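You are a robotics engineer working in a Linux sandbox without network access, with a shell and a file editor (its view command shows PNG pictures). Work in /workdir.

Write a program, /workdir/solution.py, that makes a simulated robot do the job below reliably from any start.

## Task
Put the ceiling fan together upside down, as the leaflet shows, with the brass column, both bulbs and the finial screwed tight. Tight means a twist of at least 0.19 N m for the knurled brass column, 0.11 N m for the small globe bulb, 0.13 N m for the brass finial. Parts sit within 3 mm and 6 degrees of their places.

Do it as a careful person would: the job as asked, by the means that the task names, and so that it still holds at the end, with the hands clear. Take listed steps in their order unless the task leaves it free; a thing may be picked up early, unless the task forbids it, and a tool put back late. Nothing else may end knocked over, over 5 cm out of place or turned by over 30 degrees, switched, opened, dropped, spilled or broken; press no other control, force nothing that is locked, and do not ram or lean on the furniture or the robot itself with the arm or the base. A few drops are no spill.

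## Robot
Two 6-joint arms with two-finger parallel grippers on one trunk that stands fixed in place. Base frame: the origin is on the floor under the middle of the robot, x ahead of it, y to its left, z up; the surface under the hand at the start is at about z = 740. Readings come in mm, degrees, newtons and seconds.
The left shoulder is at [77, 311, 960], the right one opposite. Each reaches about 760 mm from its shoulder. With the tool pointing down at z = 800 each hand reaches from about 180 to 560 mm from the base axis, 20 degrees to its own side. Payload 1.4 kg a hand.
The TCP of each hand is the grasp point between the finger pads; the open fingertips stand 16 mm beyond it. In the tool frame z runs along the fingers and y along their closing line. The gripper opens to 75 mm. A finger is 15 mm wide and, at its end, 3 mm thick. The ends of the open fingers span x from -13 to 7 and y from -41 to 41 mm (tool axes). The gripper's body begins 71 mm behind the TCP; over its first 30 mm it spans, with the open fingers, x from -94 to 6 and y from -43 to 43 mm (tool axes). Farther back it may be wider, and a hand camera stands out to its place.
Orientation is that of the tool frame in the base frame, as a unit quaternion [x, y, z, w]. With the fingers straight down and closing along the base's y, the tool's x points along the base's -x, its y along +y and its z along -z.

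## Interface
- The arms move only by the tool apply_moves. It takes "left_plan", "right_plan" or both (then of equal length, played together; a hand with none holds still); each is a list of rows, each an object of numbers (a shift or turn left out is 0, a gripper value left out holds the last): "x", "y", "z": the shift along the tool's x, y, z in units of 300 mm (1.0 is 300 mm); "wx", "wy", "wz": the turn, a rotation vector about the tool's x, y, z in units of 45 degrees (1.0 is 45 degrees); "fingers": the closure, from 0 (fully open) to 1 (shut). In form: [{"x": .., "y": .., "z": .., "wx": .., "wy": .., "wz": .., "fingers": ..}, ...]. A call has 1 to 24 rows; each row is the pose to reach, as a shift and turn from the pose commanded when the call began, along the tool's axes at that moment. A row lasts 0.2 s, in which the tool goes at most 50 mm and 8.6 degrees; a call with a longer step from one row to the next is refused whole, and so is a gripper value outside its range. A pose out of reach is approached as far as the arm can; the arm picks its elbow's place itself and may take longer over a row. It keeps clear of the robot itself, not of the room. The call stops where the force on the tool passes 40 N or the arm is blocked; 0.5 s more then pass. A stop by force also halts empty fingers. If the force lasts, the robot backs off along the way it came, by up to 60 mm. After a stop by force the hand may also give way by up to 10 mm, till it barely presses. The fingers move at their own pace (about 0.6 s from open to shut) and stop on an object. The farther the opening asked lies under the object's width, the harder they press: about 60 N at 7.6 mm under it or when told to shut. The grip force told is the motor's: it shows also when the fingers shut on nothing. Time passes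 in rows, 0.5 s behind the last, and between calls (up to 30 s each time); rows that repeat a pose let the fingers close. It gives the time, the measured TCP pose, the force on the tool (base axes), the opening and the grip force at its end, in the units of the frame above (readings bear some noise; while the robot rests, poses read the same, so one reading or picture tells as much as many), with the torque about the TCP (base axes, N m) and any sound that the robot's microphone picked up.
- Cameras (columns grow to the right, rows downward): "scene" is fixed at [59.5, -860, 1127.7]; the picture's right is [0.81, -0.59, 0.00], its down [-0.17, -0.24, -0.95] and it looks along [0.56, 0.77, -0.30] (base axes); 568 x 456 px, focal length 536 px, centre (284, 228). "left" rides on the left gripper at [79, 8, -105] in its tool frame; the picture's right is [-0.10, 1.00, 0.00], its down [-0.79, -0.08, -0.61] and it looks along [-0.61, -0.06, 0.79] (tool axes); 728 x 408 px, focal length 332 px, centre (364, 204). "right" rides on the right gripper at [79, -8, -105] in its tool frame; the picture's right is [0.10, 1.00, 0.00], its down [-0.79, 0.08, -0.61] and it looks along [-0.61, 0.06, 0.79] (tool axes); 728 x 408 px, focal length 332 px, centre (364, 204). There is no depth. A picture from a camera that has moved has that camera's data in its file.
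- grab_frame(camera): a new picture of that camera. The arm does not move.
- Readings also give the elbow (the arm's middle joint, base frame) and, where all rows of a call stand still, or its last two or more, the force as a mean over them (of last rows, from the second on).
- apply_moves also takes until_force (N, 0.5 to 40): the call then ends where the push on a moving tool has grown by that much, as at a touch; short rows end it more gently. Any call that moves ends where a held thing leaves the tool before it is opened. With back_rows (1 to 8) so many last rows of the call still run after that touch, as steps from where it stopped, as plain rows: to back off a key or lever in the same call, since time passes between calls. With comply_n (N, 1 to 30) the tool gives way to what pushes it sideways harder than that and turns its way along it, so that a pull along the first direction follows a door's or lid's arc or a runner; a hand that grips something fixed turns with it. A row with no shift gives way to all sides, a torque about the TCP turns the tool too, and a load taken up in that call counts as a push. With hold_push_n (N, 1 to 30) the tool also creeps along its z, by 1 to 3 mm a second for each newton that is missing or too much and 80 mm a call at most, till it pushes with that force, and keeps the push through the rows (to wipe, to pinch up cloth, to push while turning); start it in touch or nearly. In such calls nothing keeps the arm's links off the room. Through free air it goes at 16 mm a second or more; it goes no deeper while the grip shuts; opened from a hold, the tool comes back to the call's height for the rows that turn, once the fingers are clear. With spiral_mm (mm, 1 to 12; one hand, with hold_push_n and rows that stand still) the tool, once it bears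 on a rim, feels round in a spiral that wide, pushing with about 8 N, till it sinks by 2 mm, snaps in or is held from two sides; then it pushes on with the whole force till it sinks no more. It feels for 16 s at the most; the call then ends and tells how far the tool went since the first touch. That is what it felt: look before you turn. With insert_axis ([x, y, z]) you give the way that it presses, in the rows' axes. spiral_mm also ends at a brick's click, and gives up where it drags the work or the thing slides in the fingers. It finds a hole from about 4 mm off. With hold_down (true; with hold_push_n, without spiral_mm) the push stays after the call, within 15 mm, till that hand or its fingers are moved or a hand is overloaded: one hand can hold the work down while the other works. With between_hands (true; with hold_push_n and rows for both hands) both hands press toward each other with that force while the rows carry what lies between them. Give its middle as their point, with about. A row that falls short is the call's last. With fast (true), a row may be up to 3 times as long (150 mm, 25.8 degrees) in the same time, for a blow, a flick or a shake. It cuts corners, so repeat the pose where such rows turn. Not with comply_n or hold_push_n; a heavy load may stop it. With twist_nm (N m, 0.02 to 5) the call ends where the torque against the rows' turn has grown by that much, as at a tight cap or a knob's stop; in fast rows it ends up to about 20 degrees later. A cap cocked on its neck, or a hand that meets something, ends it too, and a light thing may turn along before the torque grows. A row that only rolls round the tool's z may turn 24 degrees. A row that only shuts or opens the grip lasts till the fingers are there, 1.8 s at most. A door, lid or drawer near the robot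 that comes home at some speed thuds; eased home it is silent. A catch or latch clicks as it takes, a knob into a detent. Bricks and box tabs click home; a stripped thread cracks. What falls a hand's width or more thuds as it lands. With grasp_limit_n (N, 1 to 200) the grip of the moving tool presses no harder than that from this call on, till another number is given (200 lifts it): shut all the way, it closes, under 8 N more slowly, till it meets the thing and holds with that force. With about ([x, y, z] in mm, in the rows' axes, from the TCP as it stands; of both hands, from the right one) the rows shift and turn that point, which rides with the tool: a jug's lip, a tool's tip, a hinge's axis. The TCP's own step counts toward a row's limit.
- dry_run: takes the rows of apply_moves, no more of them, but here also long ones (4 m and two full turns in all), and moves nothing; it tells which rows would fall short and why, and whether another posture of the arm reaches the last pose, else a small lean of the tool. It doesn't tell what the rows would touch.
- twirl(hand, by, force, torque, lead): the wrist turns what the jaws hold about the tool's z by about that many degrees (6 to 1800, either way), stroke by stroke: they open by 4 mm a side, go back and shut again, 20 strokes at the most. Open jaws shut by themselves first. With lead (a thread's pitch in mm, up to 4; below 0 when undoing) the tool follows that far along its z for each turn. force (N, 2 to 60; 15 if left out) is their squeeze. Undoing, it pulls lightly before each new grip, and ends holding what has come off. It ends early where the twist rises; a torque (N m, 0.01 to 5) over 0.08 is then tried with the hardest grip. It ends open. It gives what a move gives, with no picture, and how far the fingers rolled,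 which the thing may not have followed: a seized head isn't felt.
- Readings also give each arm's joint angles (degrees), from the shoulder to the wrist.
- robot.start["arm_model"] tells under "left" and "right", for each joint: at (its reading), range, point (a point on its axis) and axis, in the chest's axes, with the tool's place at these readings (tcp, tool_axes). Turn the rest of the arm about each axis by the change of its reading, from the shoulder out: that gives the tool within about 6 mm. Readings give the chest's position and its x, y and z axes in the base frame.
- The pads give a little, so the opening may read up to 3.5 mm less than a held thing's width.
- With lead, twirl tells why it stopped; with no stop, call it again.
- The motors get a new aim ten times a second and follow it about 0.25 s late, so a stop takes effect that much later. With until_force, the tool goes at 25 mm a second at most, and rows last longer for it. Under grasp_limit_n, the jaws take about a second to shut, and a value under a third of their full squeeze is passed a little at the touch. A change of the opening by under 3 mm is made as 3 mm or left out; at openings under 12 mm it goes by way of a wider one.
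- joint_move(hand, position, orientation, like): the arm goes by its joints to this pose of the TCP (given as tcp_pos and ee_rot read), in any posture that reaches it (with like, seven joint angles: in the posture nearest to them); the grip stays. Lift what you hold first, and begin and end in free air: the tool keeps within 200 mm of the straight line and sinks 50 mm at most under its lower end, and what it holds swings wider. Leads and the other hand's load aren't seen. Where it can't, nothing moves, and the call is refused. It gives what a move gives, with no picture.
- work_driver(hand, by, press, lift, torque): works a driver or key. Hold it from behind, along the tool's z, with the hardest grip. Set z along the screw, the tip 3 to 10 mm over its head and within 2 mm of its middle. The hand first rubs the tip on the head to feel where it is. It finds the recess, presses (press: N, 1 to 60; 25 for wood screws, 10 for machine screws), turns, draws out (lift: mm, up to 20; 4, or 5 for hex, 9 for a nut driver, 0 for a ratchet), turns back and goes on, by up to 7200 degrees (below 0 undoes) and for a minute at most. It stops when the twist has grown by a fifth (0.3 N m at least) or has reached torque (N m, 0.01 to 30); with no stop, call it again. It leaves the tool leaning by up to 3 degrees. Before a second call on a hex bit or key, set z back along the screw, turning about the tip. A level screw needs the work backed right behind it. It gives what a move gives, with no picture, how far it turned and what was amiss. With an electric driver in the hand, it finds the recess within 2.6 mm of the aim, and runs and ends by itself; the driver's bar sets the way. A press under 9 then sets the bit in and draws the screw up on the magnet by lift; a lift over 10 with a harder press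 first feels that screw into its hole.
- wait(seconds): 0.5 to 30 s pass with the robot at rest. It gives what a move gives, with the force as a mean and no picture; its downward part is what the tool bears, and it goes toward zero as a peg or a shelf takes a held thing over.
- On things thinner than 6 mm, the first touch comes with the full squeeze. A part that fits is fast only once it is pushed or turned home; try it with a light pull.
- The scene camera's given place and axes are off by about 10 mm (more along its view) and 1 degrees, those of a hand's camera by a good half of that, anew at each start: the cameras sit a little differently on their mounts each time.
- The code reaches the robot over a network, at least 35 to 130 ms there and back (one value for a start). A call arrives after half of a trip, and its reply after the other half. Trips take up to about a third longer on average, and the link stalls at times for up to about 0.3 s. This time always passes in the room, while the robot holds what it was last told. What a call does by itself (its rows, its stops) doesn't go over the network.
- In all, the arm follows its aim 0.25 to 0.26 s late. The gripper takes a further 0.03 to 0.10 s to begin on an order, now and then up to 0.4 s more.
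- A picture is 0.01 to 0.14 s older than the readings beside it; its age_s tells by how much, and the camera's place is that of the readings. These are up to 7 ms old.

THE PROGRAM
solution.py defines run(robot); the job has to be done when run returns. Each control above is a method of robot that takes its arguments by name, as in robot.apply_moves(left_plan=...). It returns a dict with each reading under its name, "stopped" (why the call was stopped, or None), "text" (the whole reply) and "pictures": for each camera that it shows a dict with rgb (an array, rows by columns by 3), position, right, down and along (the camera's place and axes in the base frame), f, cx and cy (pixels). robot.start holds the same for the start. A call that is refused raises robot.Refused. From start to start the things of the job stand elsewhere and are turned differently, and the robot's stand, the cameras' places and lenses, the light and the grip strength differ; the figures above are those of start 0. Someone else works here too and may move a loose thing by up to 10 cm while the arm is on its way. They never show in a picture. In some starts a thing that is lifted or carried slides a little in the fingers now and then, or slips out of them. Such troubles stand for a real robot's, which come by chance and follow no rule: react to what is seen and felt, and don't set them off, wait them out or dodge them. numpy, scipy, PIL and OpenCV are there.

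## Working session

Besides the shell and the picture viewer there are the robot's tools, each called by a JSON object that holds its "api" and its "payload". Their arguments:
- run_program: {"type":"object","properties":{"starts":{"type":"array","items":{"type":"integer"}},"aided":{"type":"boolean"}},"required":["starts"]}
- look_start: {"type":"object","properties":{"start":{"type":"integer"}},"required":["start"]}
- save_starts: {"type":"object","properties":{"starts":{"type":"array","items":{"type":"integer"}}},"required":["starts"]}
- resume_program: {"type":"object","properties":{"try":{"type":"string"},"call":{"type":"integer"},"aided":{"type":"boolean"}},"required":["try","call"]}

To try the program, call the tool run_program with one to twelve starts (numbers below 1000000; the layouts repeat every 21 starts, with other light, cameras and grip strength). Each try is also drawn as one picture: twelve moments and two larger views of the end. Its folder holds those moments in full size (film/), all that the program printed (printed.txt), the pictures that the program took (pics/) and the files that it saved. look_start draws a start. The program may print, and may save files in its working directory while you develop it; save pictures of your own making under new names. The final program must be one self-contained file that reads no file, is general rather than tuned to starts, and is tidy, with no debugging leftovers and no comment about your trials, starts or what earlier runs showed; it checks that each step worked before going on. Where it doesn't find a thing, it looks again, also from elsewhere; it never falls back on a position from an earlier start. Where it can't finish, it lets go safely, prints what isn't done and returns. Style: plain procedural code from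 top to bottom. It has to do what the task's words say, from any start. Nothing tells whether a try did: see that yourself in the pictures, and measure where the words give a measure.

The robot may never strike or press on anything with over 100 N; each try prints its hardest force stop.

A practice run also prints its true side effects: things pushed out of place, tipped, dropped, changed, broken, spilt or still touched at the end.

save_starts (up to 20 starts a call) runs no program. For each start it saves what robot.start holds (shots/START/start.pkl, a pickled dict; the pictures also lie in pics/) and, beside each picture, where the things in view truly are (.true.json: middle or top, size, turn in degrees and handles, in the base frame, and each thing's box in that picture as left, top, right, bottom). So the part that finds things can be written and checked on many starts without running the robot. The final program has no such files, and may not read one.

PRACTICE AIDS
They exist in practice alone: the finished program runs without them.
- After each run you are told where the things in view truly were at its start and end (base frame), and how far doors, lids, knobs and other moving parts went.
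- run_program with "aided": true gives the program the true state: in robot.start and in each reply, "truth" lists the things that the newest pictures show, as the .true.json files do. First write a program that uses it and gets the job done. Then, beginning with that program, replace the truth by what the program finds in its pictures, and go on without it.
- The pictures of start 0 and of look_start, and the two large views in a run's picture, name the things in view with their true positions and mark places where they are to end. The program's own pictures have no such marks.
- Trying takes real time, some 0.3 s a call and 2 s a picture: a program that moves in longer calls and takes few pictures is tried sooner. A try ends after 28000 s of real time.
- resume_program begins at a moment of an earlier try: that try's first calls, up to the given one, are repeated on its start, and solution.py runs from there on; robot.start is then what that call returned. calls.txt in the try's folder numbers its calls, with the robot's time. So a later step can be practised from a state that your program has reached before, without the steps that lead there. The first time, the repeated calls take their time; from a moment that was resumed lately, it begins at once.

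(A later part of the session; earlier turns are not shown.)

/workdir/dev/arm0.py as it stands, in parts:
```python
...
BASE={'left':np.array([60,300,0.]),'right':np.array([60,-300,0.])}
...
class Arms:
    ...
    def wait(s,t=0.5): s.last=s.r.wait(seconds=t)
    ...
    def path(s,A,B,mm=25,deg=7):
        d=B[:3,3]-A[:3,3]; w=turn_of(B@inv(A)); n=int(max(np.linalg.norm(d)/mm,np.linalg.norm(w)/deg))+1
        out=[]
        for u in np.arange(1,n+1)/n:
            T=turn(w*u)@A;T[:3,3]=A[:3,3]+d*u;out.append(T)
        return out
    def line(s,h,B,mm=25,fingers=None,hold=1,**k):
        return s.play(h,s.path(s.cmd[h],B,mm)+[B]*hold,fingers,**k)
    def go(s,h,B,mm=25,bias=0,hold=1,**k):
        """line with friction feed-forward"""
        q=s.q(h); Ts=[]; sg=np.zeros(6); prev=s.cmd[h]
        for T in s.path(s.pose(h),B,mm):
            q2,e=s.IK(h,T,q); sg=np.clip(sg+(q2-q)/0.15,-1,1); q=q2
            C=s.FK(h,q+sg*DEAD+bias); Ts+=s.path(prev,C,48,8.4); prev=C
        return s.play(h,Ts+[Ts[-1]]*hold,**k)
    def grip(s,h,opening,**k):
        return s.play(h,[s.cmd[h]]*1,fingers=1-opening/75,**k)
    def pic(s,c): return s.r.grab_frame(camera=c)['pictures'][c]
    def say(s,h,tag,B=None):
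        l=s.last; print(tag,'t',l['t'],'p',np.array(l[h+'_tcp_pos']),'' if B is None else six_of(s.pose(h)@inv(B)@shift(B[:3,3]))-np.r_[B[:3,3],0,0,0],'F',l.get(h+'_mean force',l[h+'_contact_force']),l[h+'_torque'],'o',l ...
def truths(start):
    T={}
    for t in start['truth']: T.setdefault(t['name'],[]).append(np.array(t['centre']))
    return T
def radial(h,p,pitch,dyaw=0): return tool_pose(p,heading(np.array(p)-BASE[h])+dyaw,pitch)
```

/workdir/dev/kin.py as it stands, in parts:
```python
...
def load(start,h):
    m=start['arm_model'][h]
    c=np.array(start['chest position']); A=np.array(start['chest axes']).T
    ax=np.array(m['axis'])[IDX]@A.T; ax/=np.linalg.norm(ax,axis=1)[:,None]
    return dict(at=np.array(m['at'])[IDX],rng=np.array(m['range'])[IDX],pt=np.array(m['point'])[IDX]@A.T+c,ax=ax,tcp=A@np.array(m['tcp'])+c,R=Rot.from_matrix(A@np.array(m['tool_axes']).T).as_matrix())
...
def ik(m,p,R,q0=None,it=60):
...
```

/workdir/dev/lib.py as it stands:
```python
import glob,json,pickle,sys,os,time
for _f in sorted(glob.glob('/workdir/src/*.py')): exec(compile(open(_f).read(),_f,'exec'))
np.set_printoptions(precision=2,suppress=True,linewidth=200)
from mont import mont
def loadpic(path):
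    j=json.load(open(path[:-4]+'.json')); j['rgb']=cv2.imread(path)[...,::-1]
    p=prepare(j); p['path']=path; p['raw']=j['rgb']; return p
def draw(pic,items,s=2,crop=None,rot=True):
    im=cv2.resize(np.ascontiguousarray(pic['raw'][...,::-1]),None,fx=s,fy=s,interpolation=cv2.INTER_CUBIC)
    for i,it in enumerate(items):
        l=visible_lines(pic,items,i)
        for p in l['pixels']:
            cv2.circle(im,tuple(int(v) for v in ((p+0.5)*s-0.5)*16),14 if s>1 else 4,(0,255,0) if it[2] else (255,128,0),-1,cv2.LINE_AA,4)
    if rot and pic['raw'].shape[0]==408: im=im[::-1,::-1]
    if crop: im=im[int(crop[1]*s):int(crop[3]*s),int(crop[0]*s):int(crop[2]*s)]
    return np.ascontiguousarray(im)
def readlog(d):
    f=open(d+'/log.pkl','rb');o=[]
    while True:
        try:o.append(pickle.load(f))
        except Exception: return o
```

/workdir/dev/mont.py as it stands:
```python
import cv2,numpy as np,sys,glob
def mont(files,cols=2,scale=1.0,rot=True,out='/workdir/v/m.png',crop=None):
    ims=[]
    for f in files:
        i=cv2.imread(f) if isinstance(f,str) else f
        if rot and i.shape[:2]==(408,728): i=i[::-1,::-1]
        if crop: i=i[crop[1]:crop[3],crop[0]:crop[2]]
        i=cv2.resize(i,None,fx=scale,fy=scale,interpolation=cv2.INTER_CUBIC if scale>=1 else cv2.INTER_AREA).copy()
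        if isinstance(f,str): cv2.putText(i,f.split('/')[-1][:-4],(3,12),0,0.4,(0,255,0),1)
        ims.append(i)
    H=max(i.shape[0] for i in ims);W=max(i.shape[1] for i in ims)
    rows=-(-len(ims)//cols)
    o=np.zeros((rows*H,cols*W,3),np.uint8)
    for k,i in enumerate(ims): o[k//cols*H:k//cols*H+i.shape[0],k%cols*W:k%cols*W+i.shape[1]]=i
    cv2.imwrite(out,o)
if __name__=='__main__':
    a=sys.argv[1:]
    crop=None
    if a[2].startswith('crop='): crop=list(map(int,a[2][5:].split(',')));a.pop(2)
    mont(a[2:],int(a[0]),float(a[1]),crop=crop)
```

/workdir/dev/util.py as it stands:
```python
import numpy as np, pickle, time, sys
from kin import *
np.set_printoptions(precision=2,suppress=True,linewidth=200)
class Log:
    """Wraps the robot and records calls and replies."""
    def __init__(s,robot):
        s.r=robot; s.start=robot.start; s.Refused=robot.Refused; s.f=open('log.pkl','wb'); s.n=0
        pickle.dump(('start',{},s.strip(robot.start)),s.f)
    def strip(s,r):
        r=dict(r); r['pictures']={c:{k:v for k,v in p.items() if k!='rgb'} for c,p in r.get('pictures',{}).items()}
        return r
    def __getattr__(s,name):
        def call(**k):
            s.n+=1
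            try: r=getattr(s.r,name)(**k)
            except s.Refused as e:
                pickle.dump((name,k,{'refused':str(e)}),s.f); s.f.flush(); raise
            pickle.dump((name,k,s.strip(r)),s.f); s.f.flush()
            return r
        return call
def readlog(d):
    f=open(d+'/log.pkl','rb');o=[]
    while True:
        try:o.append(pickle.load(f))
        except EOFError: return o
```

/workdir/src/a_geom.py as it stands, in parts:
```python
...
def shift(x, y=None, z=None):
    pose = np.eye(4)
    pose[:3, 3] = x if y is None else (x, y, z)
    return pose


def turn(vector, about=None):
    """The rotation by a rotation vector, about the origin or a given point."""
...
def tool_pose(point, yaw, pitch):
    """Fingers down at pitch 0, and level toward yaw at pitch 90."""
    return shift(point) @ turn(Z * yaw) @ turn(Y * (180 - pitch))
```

View /workdir/v/m.png

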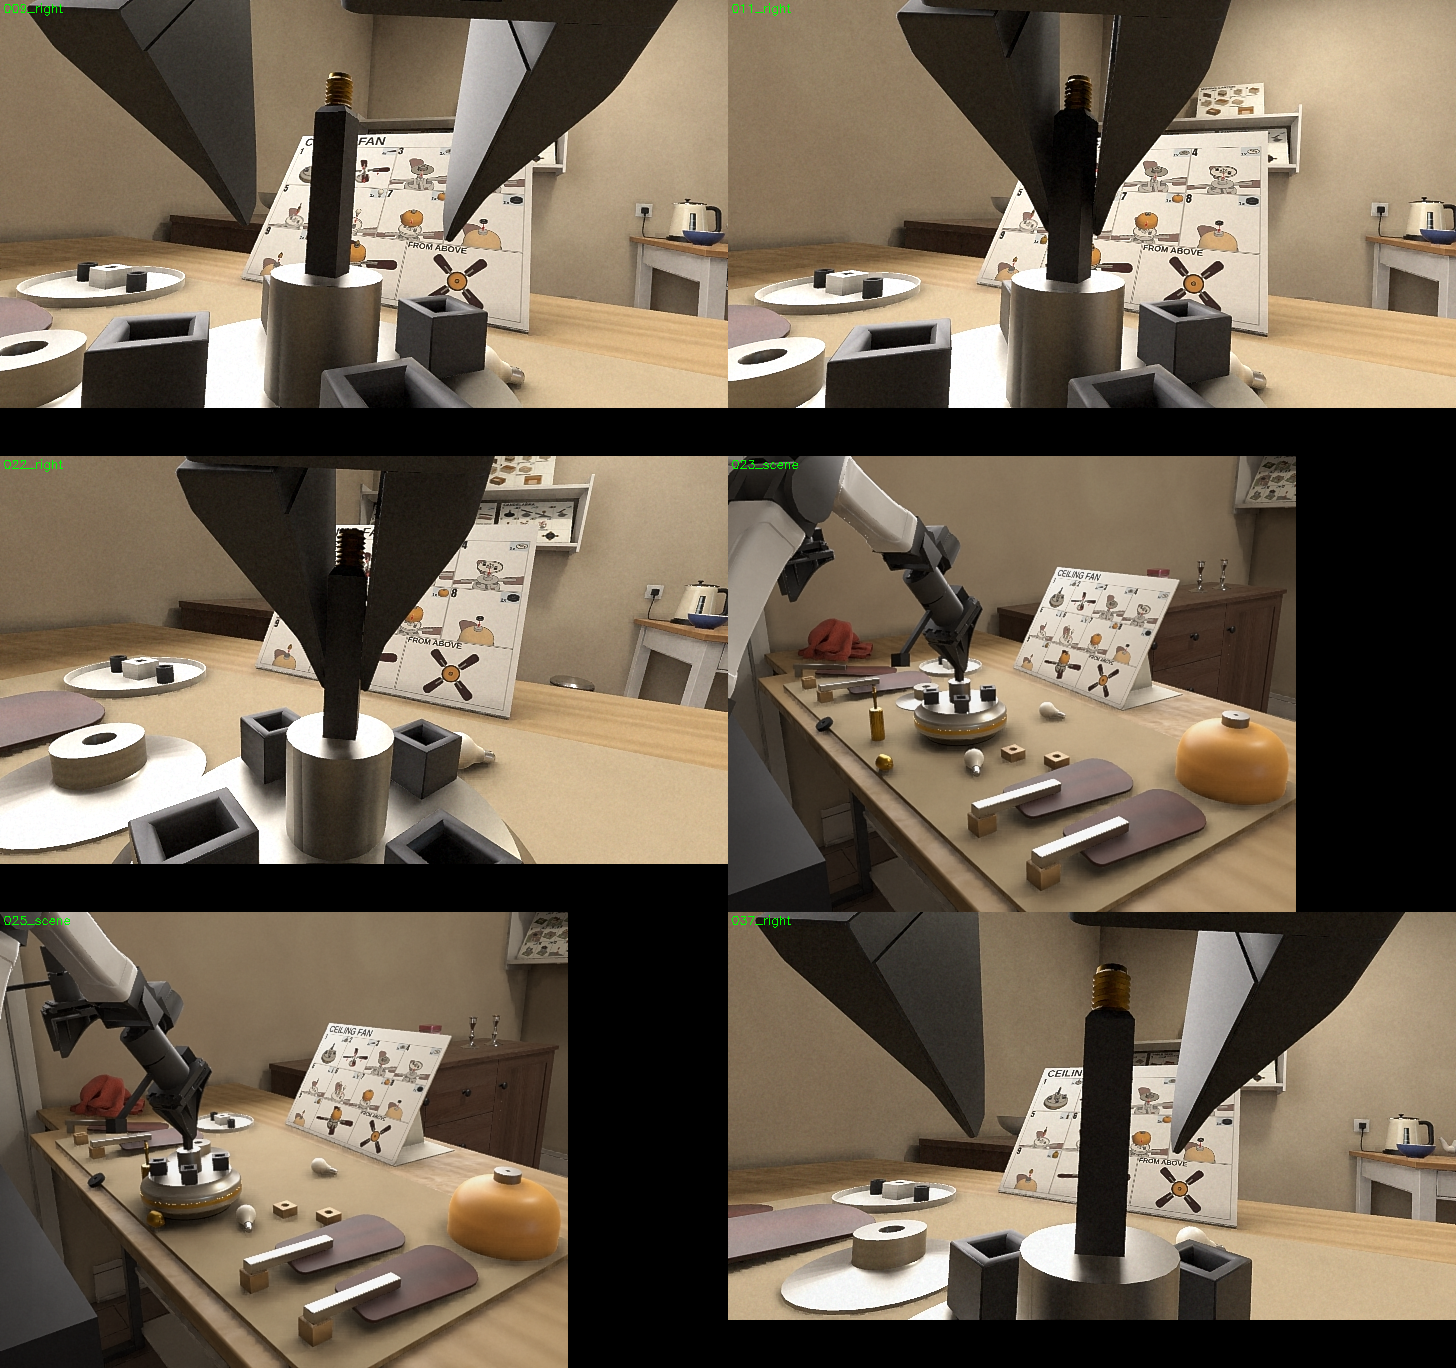

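```bash
cd /workdir
cd dev && cat > t7.py <<'E'
from arm0 import *
s=pickle.load(open('../shots/0/start.pkl','rb')); m=kin.load(s,'right')
def rmax(z,p,roll):
    lo,hi=400,850
    while hi-lo>1:
        r=(lo+hi)/2;T=tool_pose([60+r,-300,z],0,p)@turn(Z*roll)
        q,e=kin.ik(m,T[:3,3],T[:3,:3],[0,50,130,30,90,roll],200)
        if e<0.3: lo=r
        else: hi=r
    return lo
for p in (30,40,45,50,55,60,65,70,80):
    print(p,[(roll,int(rmax(768,p,roll)),int(105*np.cos(np.radians(p))-79*np.sin(np.radians(p))*np.cos(np.radians(roll)))) for roll in (0,30,45,60,90,115)])
for k in range(21):
    T={}
    for c in ('scene','left','right'):
        for t in json.load(open(f'../shots/{k}/pics/000_{c}.true.json')):
            if t not in T.setdefault(t['name'],[]) and all(u['centre']!=t['centre'] for u in T[t['name']]): T[t['name']].append(t)
    f=lambda t:'(%d,%d r%d/%d)'%(*t['centre'][:2],np.hypot(*(np.array(t['centre'])-BASE['right'])[:2]),np.hypot(*(np.array(t['centre'])-BASE['left'])[:2]))
    g=lambda t:'(%d,%d)'%tuple(t['centre'][:2])
    print(k,'B',g(T['tan felt board'][0]),'M',g(T['ceiling fan motor'][0]),'bulbs',*[f(t) for t in T['small globe bulb']],'fin',*[g(t) for t in T.get('brass finial',[])],'wa',*[g(t) for t in T.get('thick black washer',[])],'sh',*[f(t) for t in T.get('amber lamp shade',[])],'pan',*[f(t) for t in T.get('lamp pan',[])],'cov',*[g(t) for t in T.get('hub cover',[])])
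E
python t7.py
```

```text
30 [(0, 617, 51), (30, 621, 56), (45, 627, 63), (60, 635, 71), (90, 654, 90), (115, 670, 107)]
40 [(0, 656, 29), (30, 661, 36), (45, 665, 44), (60, 672, 55), (90, 689, 80), (115, 703, 101)]
45 [(0, 675, 18), (30, 678, 25), (45, 683, 34), (60, 689, 46), (90, 704, 74), (115, 716, 97)]
50 [(0, 691, 6), (30, 695, 15), (45, 698, 24), (60, 704, 37), (90, 717, 67), (115, 727, 93)]
55 [(0, 707, -4), (30, 710, 4), (45, 713, 14), (60, 718, 27), (90, 728, 60), (115, 737, 87)]
60 [(0, 720, -15), (30, 723, -6), (45, 726, 4), (60, 729, 18), (90, 737, 52), (115, 744, 81)]
65 [(0, 733, -27), (30, 733, -17), (45, 735, -6), (60, 738, 8), (90, 744, 44), (115, 748, 74)]
70 [(0, 741, -38), (30, 742, -28), (45, 744, -16), (60, 745, -1), (90, 748, 35), (115, 750, 67)]
80 [(0, 754, -59), (30, 753, -49), (45, 752, -36), (60, 751, -20), (90, 748, 18), (115, 746, 51)]Traceback (most recent call last):
  File "/workdir/dev/t7.py", line 17, in <module>
    if t not in T.setdefault(t['name'],[]) and all(u['centre']!=t['centre'] for u in T[t['name']]): T[t['name']].append(t)
                             ~^^^^^^^^
TypeError: string indices must be integers, not 'str'
```

```bash
cd /workdir/dev && python - <<'E'
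import json
j=json.load(open('../shots/0/pics/000_scene.true.json'));print(type(j),list(j)[:5])
E
cat >> lib.py <<'E'
def shot_truth(k):
    T={}
    for c in ('scene','left','right'):
        for t in json.load(open(f'/workdir/shots/{k}/pics/000_{c}.true.json'))['things']:
            if all(u['centre']!=t['centre'] for u in T.setdefault(t['name'],[])): T[t['name']].append(t)
    return T
E
python - <<'E'
from arm0 import *
for k in range(21):
    T=shot_truth(k)
    f=lambda t:'(%d,%d r%d/%d)'%(*t['centre'][:2],np.hypot(*(np.array(t['centre'])-BASE['right'])[:2]),np.hypot(*(np.array(t['centre'])-BASE['left'])[:2]))
    g=lambda t:'(%d,%d)'%tuple(t['centre'][:2])
    print(k,'B',g(T['tan felt board'][0]),'M',g(T['ceiling fan motor'][0]),T['ceiling fan motor'][0]['yaw'],'bulbs',*[f(t) for t in T['small globe bulb']],'fin',*[g(t) for t in T.get('brass finial',[])],'wa',*[g(t) for t in T.get('thick black washer',[])],'sh',*[f(t) for t in T.get('amber lamp shade',[])],'pan',*[f(t) for t in T.get('lamp pan',[])],'cov',*[g(t) for t in T.get('hub cover',[])])
E
```

```text
<class 'dict'> ['time_s', 'things']
0 B (585,0) M (565,0) -90.0 bulbs (469,-172 r428/624) (719,-62 r700/751) fin (355,-89) wa (336,172) sh (763,-429 r714/1012) pan (740,390 r968/685) cov (565,185)
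1 B (583,-44) M (563,-44) -90.0 bulbs (433,-263 r374/675) (659,-174 r612/763) fin (431,-178) wa (419,-101) sh (737,-435 r690/999) pan (740,345 r937/681) cov (564,141)
2 B (585,-50) M (565,-50) -90.0 bulbs (481,-172 r440/632) (729,-37 r718/749) fin (539,-167) wa (345,-117) sh (779,-489 r743/1067) pan (743,397 r975/689) cov (565,135)Traceback (most recent call last):
  File "<stdin>", line 6, in <module>
KeyError: 'tan felt board'
```

```bash
cd /workdir/dev && python - <<'E'
from arm0 import *
for k in range(21):
    T=shot_truth(k)
    f=lambda t:'(%d,%d r%d)'%(*t['centre'][:2],min(np.hypot(*(np.array(t['centre'])-BASE[h])[:2]) for h in BASE))
    g=lambda t:'(%d,%d)'%tuple(t['centre'][:2])
    b=[n for n in T if 'board' in n]
    print(k,'B',*[g(T[n][0]) for n in b],'M',g(T['ceiling fan motor'][0]),T['ceiling fan motor'][0]['yaw'],'bulbs',*[f(t) for t in T['small globe bulb']],'fin',*[g(t) for t in T.get('brass finial',[])],'wa',*[g(t) for t in T.get('thick black washer',[])],'sh',*[f(t) for t in T.get('amber lamp shade',[])],'pan',*[f(t) for t in T.get('lamp pan',[])],'cov',*[g(t) for t in T.get('hub cover',[])])
print({n for k in range(40) for n in shot_truth(k)})
E
```

```text
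0 B (585,0) M (565,0) -90.0 bulbs (469,-172 r428) (719,-62 r700) fin (355,-89) wa (336,172) sh (763,-429 r714) pan (740,390 r685) cov (565,185)
1 B (583,-44) M (563,-44) -90.0 bulbs (433,-263 r374) (659,-174 r612) fin (431,-178) wa (419,-101) sh (737,-435 r690) pan (740,345 r681) cov (564,141)
2 B (585,-50) M (565,-50) -90.0 bulbs (481,-172 r440) (729,-37 r718) fin (539,-167) wa (345,-117) sh (779,-489 r743) pan (743,397 r689) cov (565,135)
3 B M (543,-52) 18.0 bulbs (434,-298 r374) (642,-210 r588) fin (521,-272) wa (361,-54) sh (750,-432 r702) pan (738,348 r679) cov (566,140)
4 B M (565,-50) -90.0 bulbs (441,-207 r392) (787,-271 r727) fin (358,-269) wa (429,64) sh (743,-467 r703) pan (740,340 r681) cov (565,135)
5 B (583,-46) M (563,-46) -89.0 bulbs (351,-276 r291) (643,-270 r583) fin (483,-261) wa (354,64) sh (770,-322 r710) pan (734,346 r675) cov (561,139)
6 B (535,0) M (515,0) -90.0 bulbs (446,-198 r399) (539,-171 r496) fin (328,-188) wa (324,-42) sh (710,-329 r650) pan (690,390 r636) cov (447,181)
7 B (585,-50) M (565,-50) -90.0 bulbs (449,-233 r394) (667,-271 r607) fin (493,-292) wa (347,53) sh (740,-440 r694) pan (740,340 r681) cov (565,135)
8 B (539,-14) M (519,-14) -88.0 bulbs (482,-225 r428) (658,-145 r617) fin (428,-136) wa (359,109) sh (706,-399 r653) pan (682,381 r627) cov (513,170)
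9 B (585,-50) M (565,-50) -90.0 bulbs (426,-131 r403) (680,-239 r622) fin (363,-205) wa (343,-78) sh (740,-440 r694) pan (740,340 r681) cov (565,135)
10 B (585,-37) M (565,-37) -89.0 bulbs (461,-210 r410) (663,-262 r604) fin (380,-137) wa (357,146) sh (751,-378 r695) pan (735,355 r677) cov (491,136)
11 B (585,-50) M (565,-50) -90.0 bulbs (452,-252 r394) (633,-182 r585) fin (355,-246) wa (439,-60) sh (754,-450 r710) pan (740,340 r681) cov (565,135)
12 B (535,1) M (515,1) -89.0 bulbs (407,-213 r357) (540,-165 r498) fin (492,-115) wa (332,-42) sh (696,-386 r641) pan (684,394 r631) cov (512,186)
13 B (585,-50) M (565,-50) -90.0 bulbs (518,-164 r477) (574,-203 r523) fin (448,-282) wa (397,56) sh (765,-377 r709) pan (740,340 r681) cov (565,135)
14 B M (565,-50) -90.0 bulbs (468,-226 r414) (723,-42 r711) fin (469,-291) wa (377,119) sh (740,-440 r694) pan (740,340 r681) cov (565,135)
15 B M (515,0) -90.0 bulbs (503,-250 r445) (677,-194 r626) fin (341,-135) wa (360,-54) sh (714,-389 r660) pan (690,390 r636) cov (515,185)
16 B (585,-50) M (555,-70) 177.0 bulbs (517,-246 r460) (668,-212 r614) fin (408,-229) wa (404,156) sh (768,-329 r708) pan (740,340 r681) cov (565,135)
17 B (535,0) M (515,0) -90.0 bulbs (459,-225 r405) (667,-55 r654) fin (332,-121) wa (312,-26) sh (727,-340 r668) pan (690,390 r636) cov (515,185)
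18 B (585,-50) M (565,-50) -90.0 bulbs (448,-287 r388) (684,-195 r632) fin (502,-237) wa (338,86) sh (776,-456 r732) pan (740,340 r681) cov (565,135)
19 B M (565,-50) -90.0 bulbs (426,-204 r378) (564,-180 r518) fin (427,-273) wa (391,160) sh (776,-477 r737) pan (740,340 r681) cov (565,135)
20 B (535,-11) M (515,-10) -91.0 bulbs (412,-221 r360) (588,-238 r531) fin (328,-235) wa (294,115) sh (714,-436 r667) pan (693,378 r637) cov (516,175)
{'hub cover', 'knurled brass column', 'red t-shirt', 'thick black washer', 'brass finial', 'small globe bulb', 'fan paddle', 'ceiling fan motor', 'amber lamp shade', 'tan felt board', 'lamp pan'}
```

```bash
cd /workdir && cat >> dev/arm0.py <<'E'
def look_pose(target,dist,yaw,pitch,off=22):
    T=tool_pose([0,0,0],yaw,pitch);R=T[:3,:3]
    T[:3,3]=np.array(target)-R@np.array([-np.sin(np.radians(off)),0,np.cos(np.radians(off))])*dist-R@np.array([79,0,-105.]);return T
E
cat > solution.py <<'E'
import sys
sys.path.insert(0,'/workdir/dev')
from arm0 import *
def run(robot):
    A=Arms(robot); T=truths(robot.start)
    def jm(h,P,w=0.6):
        try: A.jm(h,P,w); return True
        except robot.Refused as e: print('refused',str(e)[:100]); return False
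    def home(h): jm(h,tool_pose([330,BASE[h][1],1000],0,10))
    def weigh(h,tag):
        A.line(h,shift(0,0,30)@A.cmd[h]);A.wait(1);f1=A.last[h+'_contact_force'];A.line(h,shift(0,0,-30)@A.cmd[h]);A.wait(1);print(tag,f1,A.last[h+'_contact_force'],A.last[h+'_torque'],A.last[h+'_opening'])
    for h in BASE:
        jm(h,tool_pose([400,BASE[h][1]*.6,900],0,0))
        for o in (75,55,35,18,0):
            A.grip(h,o);A.wait();A.pic(h)
        A.grip(h,75); weigh(h,'empty'); home(h)
    # look at the right hand
    C=np.array([380,-70,960.])
    jm('left',look_pose(C+[0,0,50],260,-80,65))
    for yaw in (0,45,90,135,-45,-80):
        if jm('right',tool_pose(C,yaw,0)): A.pic('left')
    home('right')
    # paddle
    h='right';p=[t for t in T['fan paddle'] if t[1]<0][0]
    G=tool_pose([p[0]-124+60,p[1],784],0,0)
    A.jm(h,shift(0,0,60)@G);A.grip(h,40);A.go(h,G);A.pic(h);A.grip(h,0);A.say(h,'grip');A.pic(h)
    A.line(h,shift(0,0,100)@A.cmd[h],mm=10);A.pic(h);weigh(h,'paddle')
    jm(h,tool_pose([430,-100,950],0,0));A.pic(h)
    for yaw,pitch,d in ((-80,70,200),(-70,85,170),(-40,80,200)):
        if jm('left',look_pose([370,-100,935],d,yaw,pitch)): A.pic('left')
    home('left')
    jm(h,shift(0,0,60)@G);A.pic(h);A.go(h,shift(0,0,3)@G,mm=8);A.grip(h,75);A.line(h,shift(0,0,100)@A.cmd[h]);A.pic(h);home(h)
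    h='left'
    for name,dz,pitch,yaw in (('knurled brass column',-10,40,None),('hub cover',10,25,None),('lamp pan',12,48,0)):
        p=T[name][0]+[0,0,dz];G=radial(h,p,pitch) if yaw is None else tool_pose(p,yaw,pitch)
        if not jm(h,shift(0,0,80)@G@shift(0,0,-20)): continue
        A.grip(h,50 if 'pan' in name else 75);A.go(h,G);A.say(h,name,G);A.pic(h);A.grip(h,0);A.pic(h);A.line(h,shift(0,0,120)@A.cmd[h],mm=10);A.pic(h);weigh(h,name)
        S=tool_pose([430,70,1000],-45,pitch+30)
        jm(h,S);A.pic(h)
        for yaw,pt,d in ((60,80,200),(90,85,200)):
            if jm('right',look_pose([430,70,980],d,yaw,pt)): A.pic('right')
        home('right');jm(h,shift(0,0,80)@G);A.go(h,shift(0,0,1)@G,mm=8);A.grip(h,75);A.line(h,shift(0,0,100)@A.cmd[h]);home(h)
    h='right';G=radial(h,T['amber lamp shade'][0]+[0,0,47],62)
    jm(h,shift(0,0,60)@G@shift(0,0,-20));A.go(h,G);A.say(h,'shade',G);A.pic(h);A.grip(h,0);A.pic(h);A.line(h,shift(-30,0,120)@A.cmd[h],mm=10);A.pic(h);weigh(h,'shade')
    jm(h,tool_pose([430,-70,1090],45,90));A.pic(h)
    for yaw,pt,d in ((-60,90,250),(-70,105,220)):
        if jm('left',look_pose([430,-70,1020],d,yaw,pt)): A.pic('left')
E
```

```text
(no output)
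```

{"api": "run_program", "payload": {"starts": [7], "aided": true}}

```text
start 7: the program ran to its end; ended at 236 s after 219 calls; force stops 0; side effects: fan bowl is still touched; fan pan is still touched; picture: runs/009_start7/film.png
truly, at the start (base frame, mm): ceiling fan motor middle [565.0, -50.0, 835.0], turned -90.0 degrees; fan paddle middle [507.0, 400.0, 764.0], turned 0.0 degrees; fan paddle middle [507.0, 275.0, 764.0], turned 0.0 degrees; fan paddle middle [507.0, -375.0, 764.0], turned 0.0 degrees; fan paddle middle [506.0, -500.0, 764.0], turned 0.0 degrees; hub cover middle [565.0, 135.0, 766.0], turned -90.0 degrees; lamp pan middle [740.0, 340.0, 762.0], turned -90.0 degrees; amber lamp shade middle [740.0, -440.0, 801.0], turned -90.0 degrees; thick black washer middle [347.0, 53.0, 753.0], turned -104.0 degrees; knurled brass column middle [395.0, -5.0, 799.0], turned -90.0 degrees; small globe bulb middle [449.0, -233.0, 761.0], turned -77.0 degrees; small globe bulb middle [667.0, -271.0, 761.0], turned 34.0 degrees; brass finial middle [493.0, -292.0, 761.0], turned -126.0 degrees; tan felt board middle [585.0, -50.0, 756.0], turned -90.0 degrees
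truly, at the end (base frame, mm): ceiling fan motor middle [565.0, -50.0, 835.0], turned -90.0 degrees; fan paddle middle [507.0, 400.0, 764.0], turned 0.0 degrees; fan paddle middle [507.0, 275.0, 764.0], turned 0.0 degrees; fan paddle middle [507.0, -375.0, 767.0], turned -1.0 degrees; fan paddle middle [507.0, -500.0, 764.0], turned 0.0 degrees; hub cover middle [564.0, 141.0, 766.0], turned -91.0 degrees; lamp pan middle [379.0, 44.0, 943.0], turned -146.0 degrees; amber lamp shade middle [443.0, -52.0, 1052.0], turned -33.0 degrees; thick black washer middle [347.0, 53.0, 753.0], turned -104.0 degrees; knurled brass column middle [410.0, 66.0, 761.0], turned -7.0 degrees; small globe bulb middle [449.0, -233.0, 761.0], turned -77.0 degrees; small globe bulb middle [667.0, -271.0, 761.0], turned 34.0 degrees; brass finial middle [493.0, -292.0, 761.0], turned -126.0 degrees; tan felt board middle [585.0, -50.0, 756.0], turned -90.0 degrees
empty [-1.6, -0.5, -1.2] [0.7, -1.1, 1.5] [-0.01, 0.01, -0.02] 74.7
empty [-0.8, -0.2, -0.6] [1.1, 0.2, 0.1] [0.01, 0.01, 0.01] 75.1
grip t 67.1 p [ 438.8 -375.3  789.6]  F [0.11, 0.24, 5.36] [-0.04, 0.28, -0.04] o 17.0 58.3 lag [-0.2  1.5  1.4 -3.  -0.6 -0.5]
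paddle [-0.4, 1.0, -1.6] [1.5, -0.4, -0.4] [-0.01, 0.07, -0.02] 17.0
knurled brass column t 102.0 p [394.4  -2.  786.5] [-0.6   3.   -2.5   0.28  0.34  0.47] F [-0.1, -0.2, 0.8] [0.01, 0.07, 0.01] o 74.7 0.0 lag [-0.3  0.9  0.6 -0.9  0.7 -0.8]
knurled brass column [0.4, -0.1, -2.3] [1.0, -1.3, 0.2] [-0.02, 0.06, 0.02] 22.9
hub cover t 136.7 p [564.  135.8 779.2] [-1.    0.8   3.2  -0.08 -0.02 -0.19] F [0.5, 0.9, 0.8] [0.02, 0.0, 0.0] o 75.1 0.0 lag [-0.4  1.5  0.8 -1.4 -0.7  0.8]
hub cover [-1.0, -1.0, -3.4] [3.3, -1.3, -1.1] [0.03, 0.01, -0.03] 53.6
lamp pan t 172.8 p [740.6 340.3 781.1] [ 0.6   0.3   7.1  -0.36 -0.57 -0.04] F [-4.5, -1.2, 1.1] [-0.01, 0.04, 0.03] o 50.0 0.1 lag [-0.4  2.6 -3.  -0.1 -0.4 -0.8]
lamp pan [0.7, 0.7, -3.1] [4.9, 0.1, -1.9] [-0.02, -0.01, 0.03] 31.4
refused it found no way there; nothing moved
shade t 219.8 p [ 736.5 -439.8  844.9] [-3.5   0.2  -3.1   0.03  0.46 -0.16] F [-2.3, 0.0, 1.0] [-0.03, 0.04, 0.03] o 75.1 0.1 lag [ 0.3  1.6 -2.6 -0.7  0.7  0.6]
shade [-0.8, -0.7, -3.5] [4.2, -1.3, -0.4] [0.03, 0.02, 0.05] 36.3
refused it found no way there; nothing moved
```

```bash
cd /workdir && ls runs/009_start7/pics/*.png | sed 's/.*\///;s/.png//' | tr '\n' ' '; cut -c1-150 runs/009_start7/calls.txt | sed -n '20,45p'; F=($(ls runs/009_start7/pics/*.png)); python dev/mont.py 3 0.7 ${F[@]:3:5} ${F[@]:13:7}
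```

```text
000_left 000_right 000_scene 005_left 009_left 012_left 016_left 019_left 033_right 037_right 040_right 043_right 047_right 061_left 064_left 068_left 071_left 075_left 078_left 086_right 089_right 091_right 100_right 103_left 106_left 110_left 116_right 121_right 129_left 131_left 134_left 142_left 145_right 149_right 165_left 167_left 170_left 178_left 181_right 184_right 200_left 202_left 205_left 212_left 216_right 219_right 235_right 237_right 240_right 247_right 250_left 20 16.4 s wait
21 17.5 s apply_moves
22 19.1 s wait
23 20.2 s joint_move
24 21.3 s wait
25 22.3 s joint_move
26 23.5 s wait
27 24.2 s apply_moves
28 25.3 s wait
29 25.3 s grab_frame
30 26.3 s apply_moves
31 27.3 s wait
32 27.4 s grab_frame
33 28.4 s apply_moves
34 29.4 s wait
35 29.4 s grab_frame
36 30.4 s apply_moves
37 31.5 s wait
38 31.5 s grab_frame
39 32.5 s apply_moves
40 33.5 s wait
41 33.6 s grab_frame
42 34.8 s apply_moves
43 35.9 s apply_moves
44 37.5 s wait
45 38.6 s apply_moves
```

View /workdir/v/m.png

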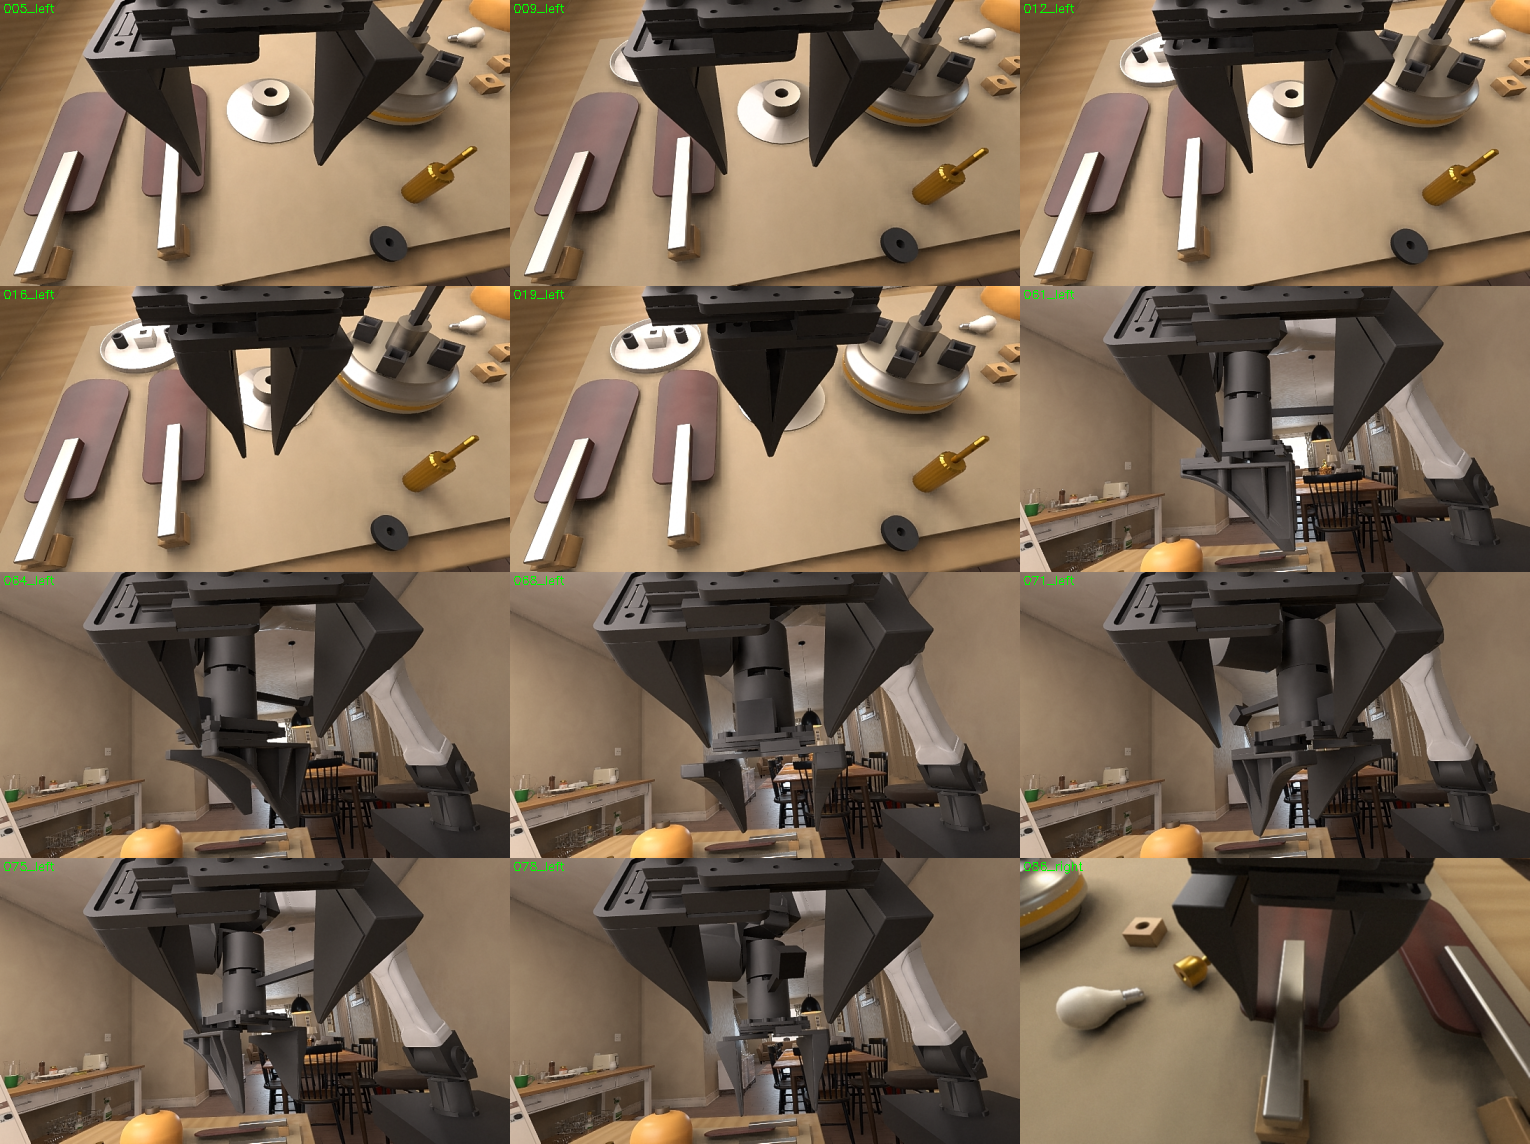

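```bash
cd /workdir && P=runs/009_start7/pics; python dev/mont.py 3 2.2 crop=200,100,440,400 $P/{061,064,068,071,075,078}_left.png
```

```text
(no output)
```

View /workdir/v/m.png

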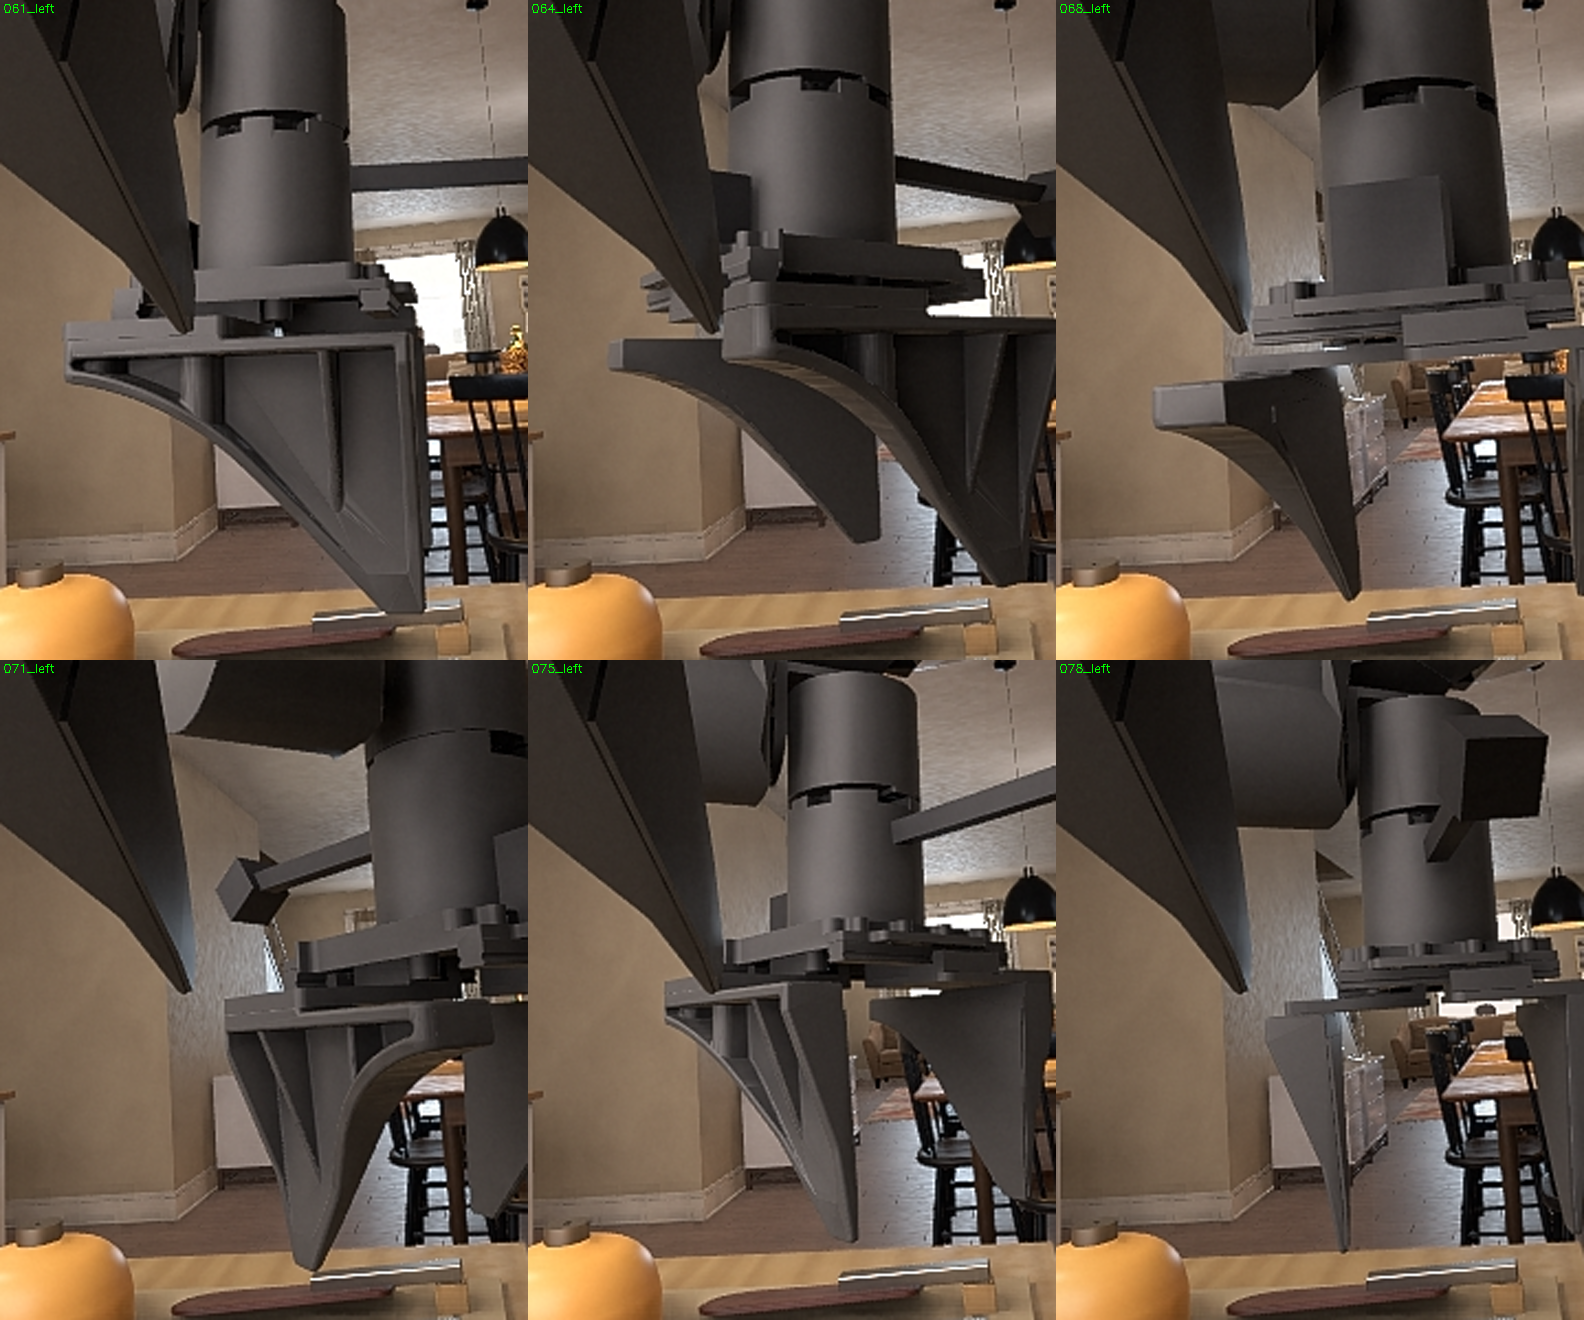

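```bash
cd /workdir && P=runs/009_start7/pics; python - <<'E'
import sys;sys.path.insert(0,'dev')
from mont import mont
P='runs/009_start7/pics/'
mont([P+n+'.png' for n in '091_right 103_left 106_left 110_left 134_left 145_right 149_right 170_left 181_right 184_right 205_left 216_right 219_right 240_right 250_left'.split()],3,0.9,out='v/m2.png',crop=(100,0,660,408))
E
```

```text
(no output)
```

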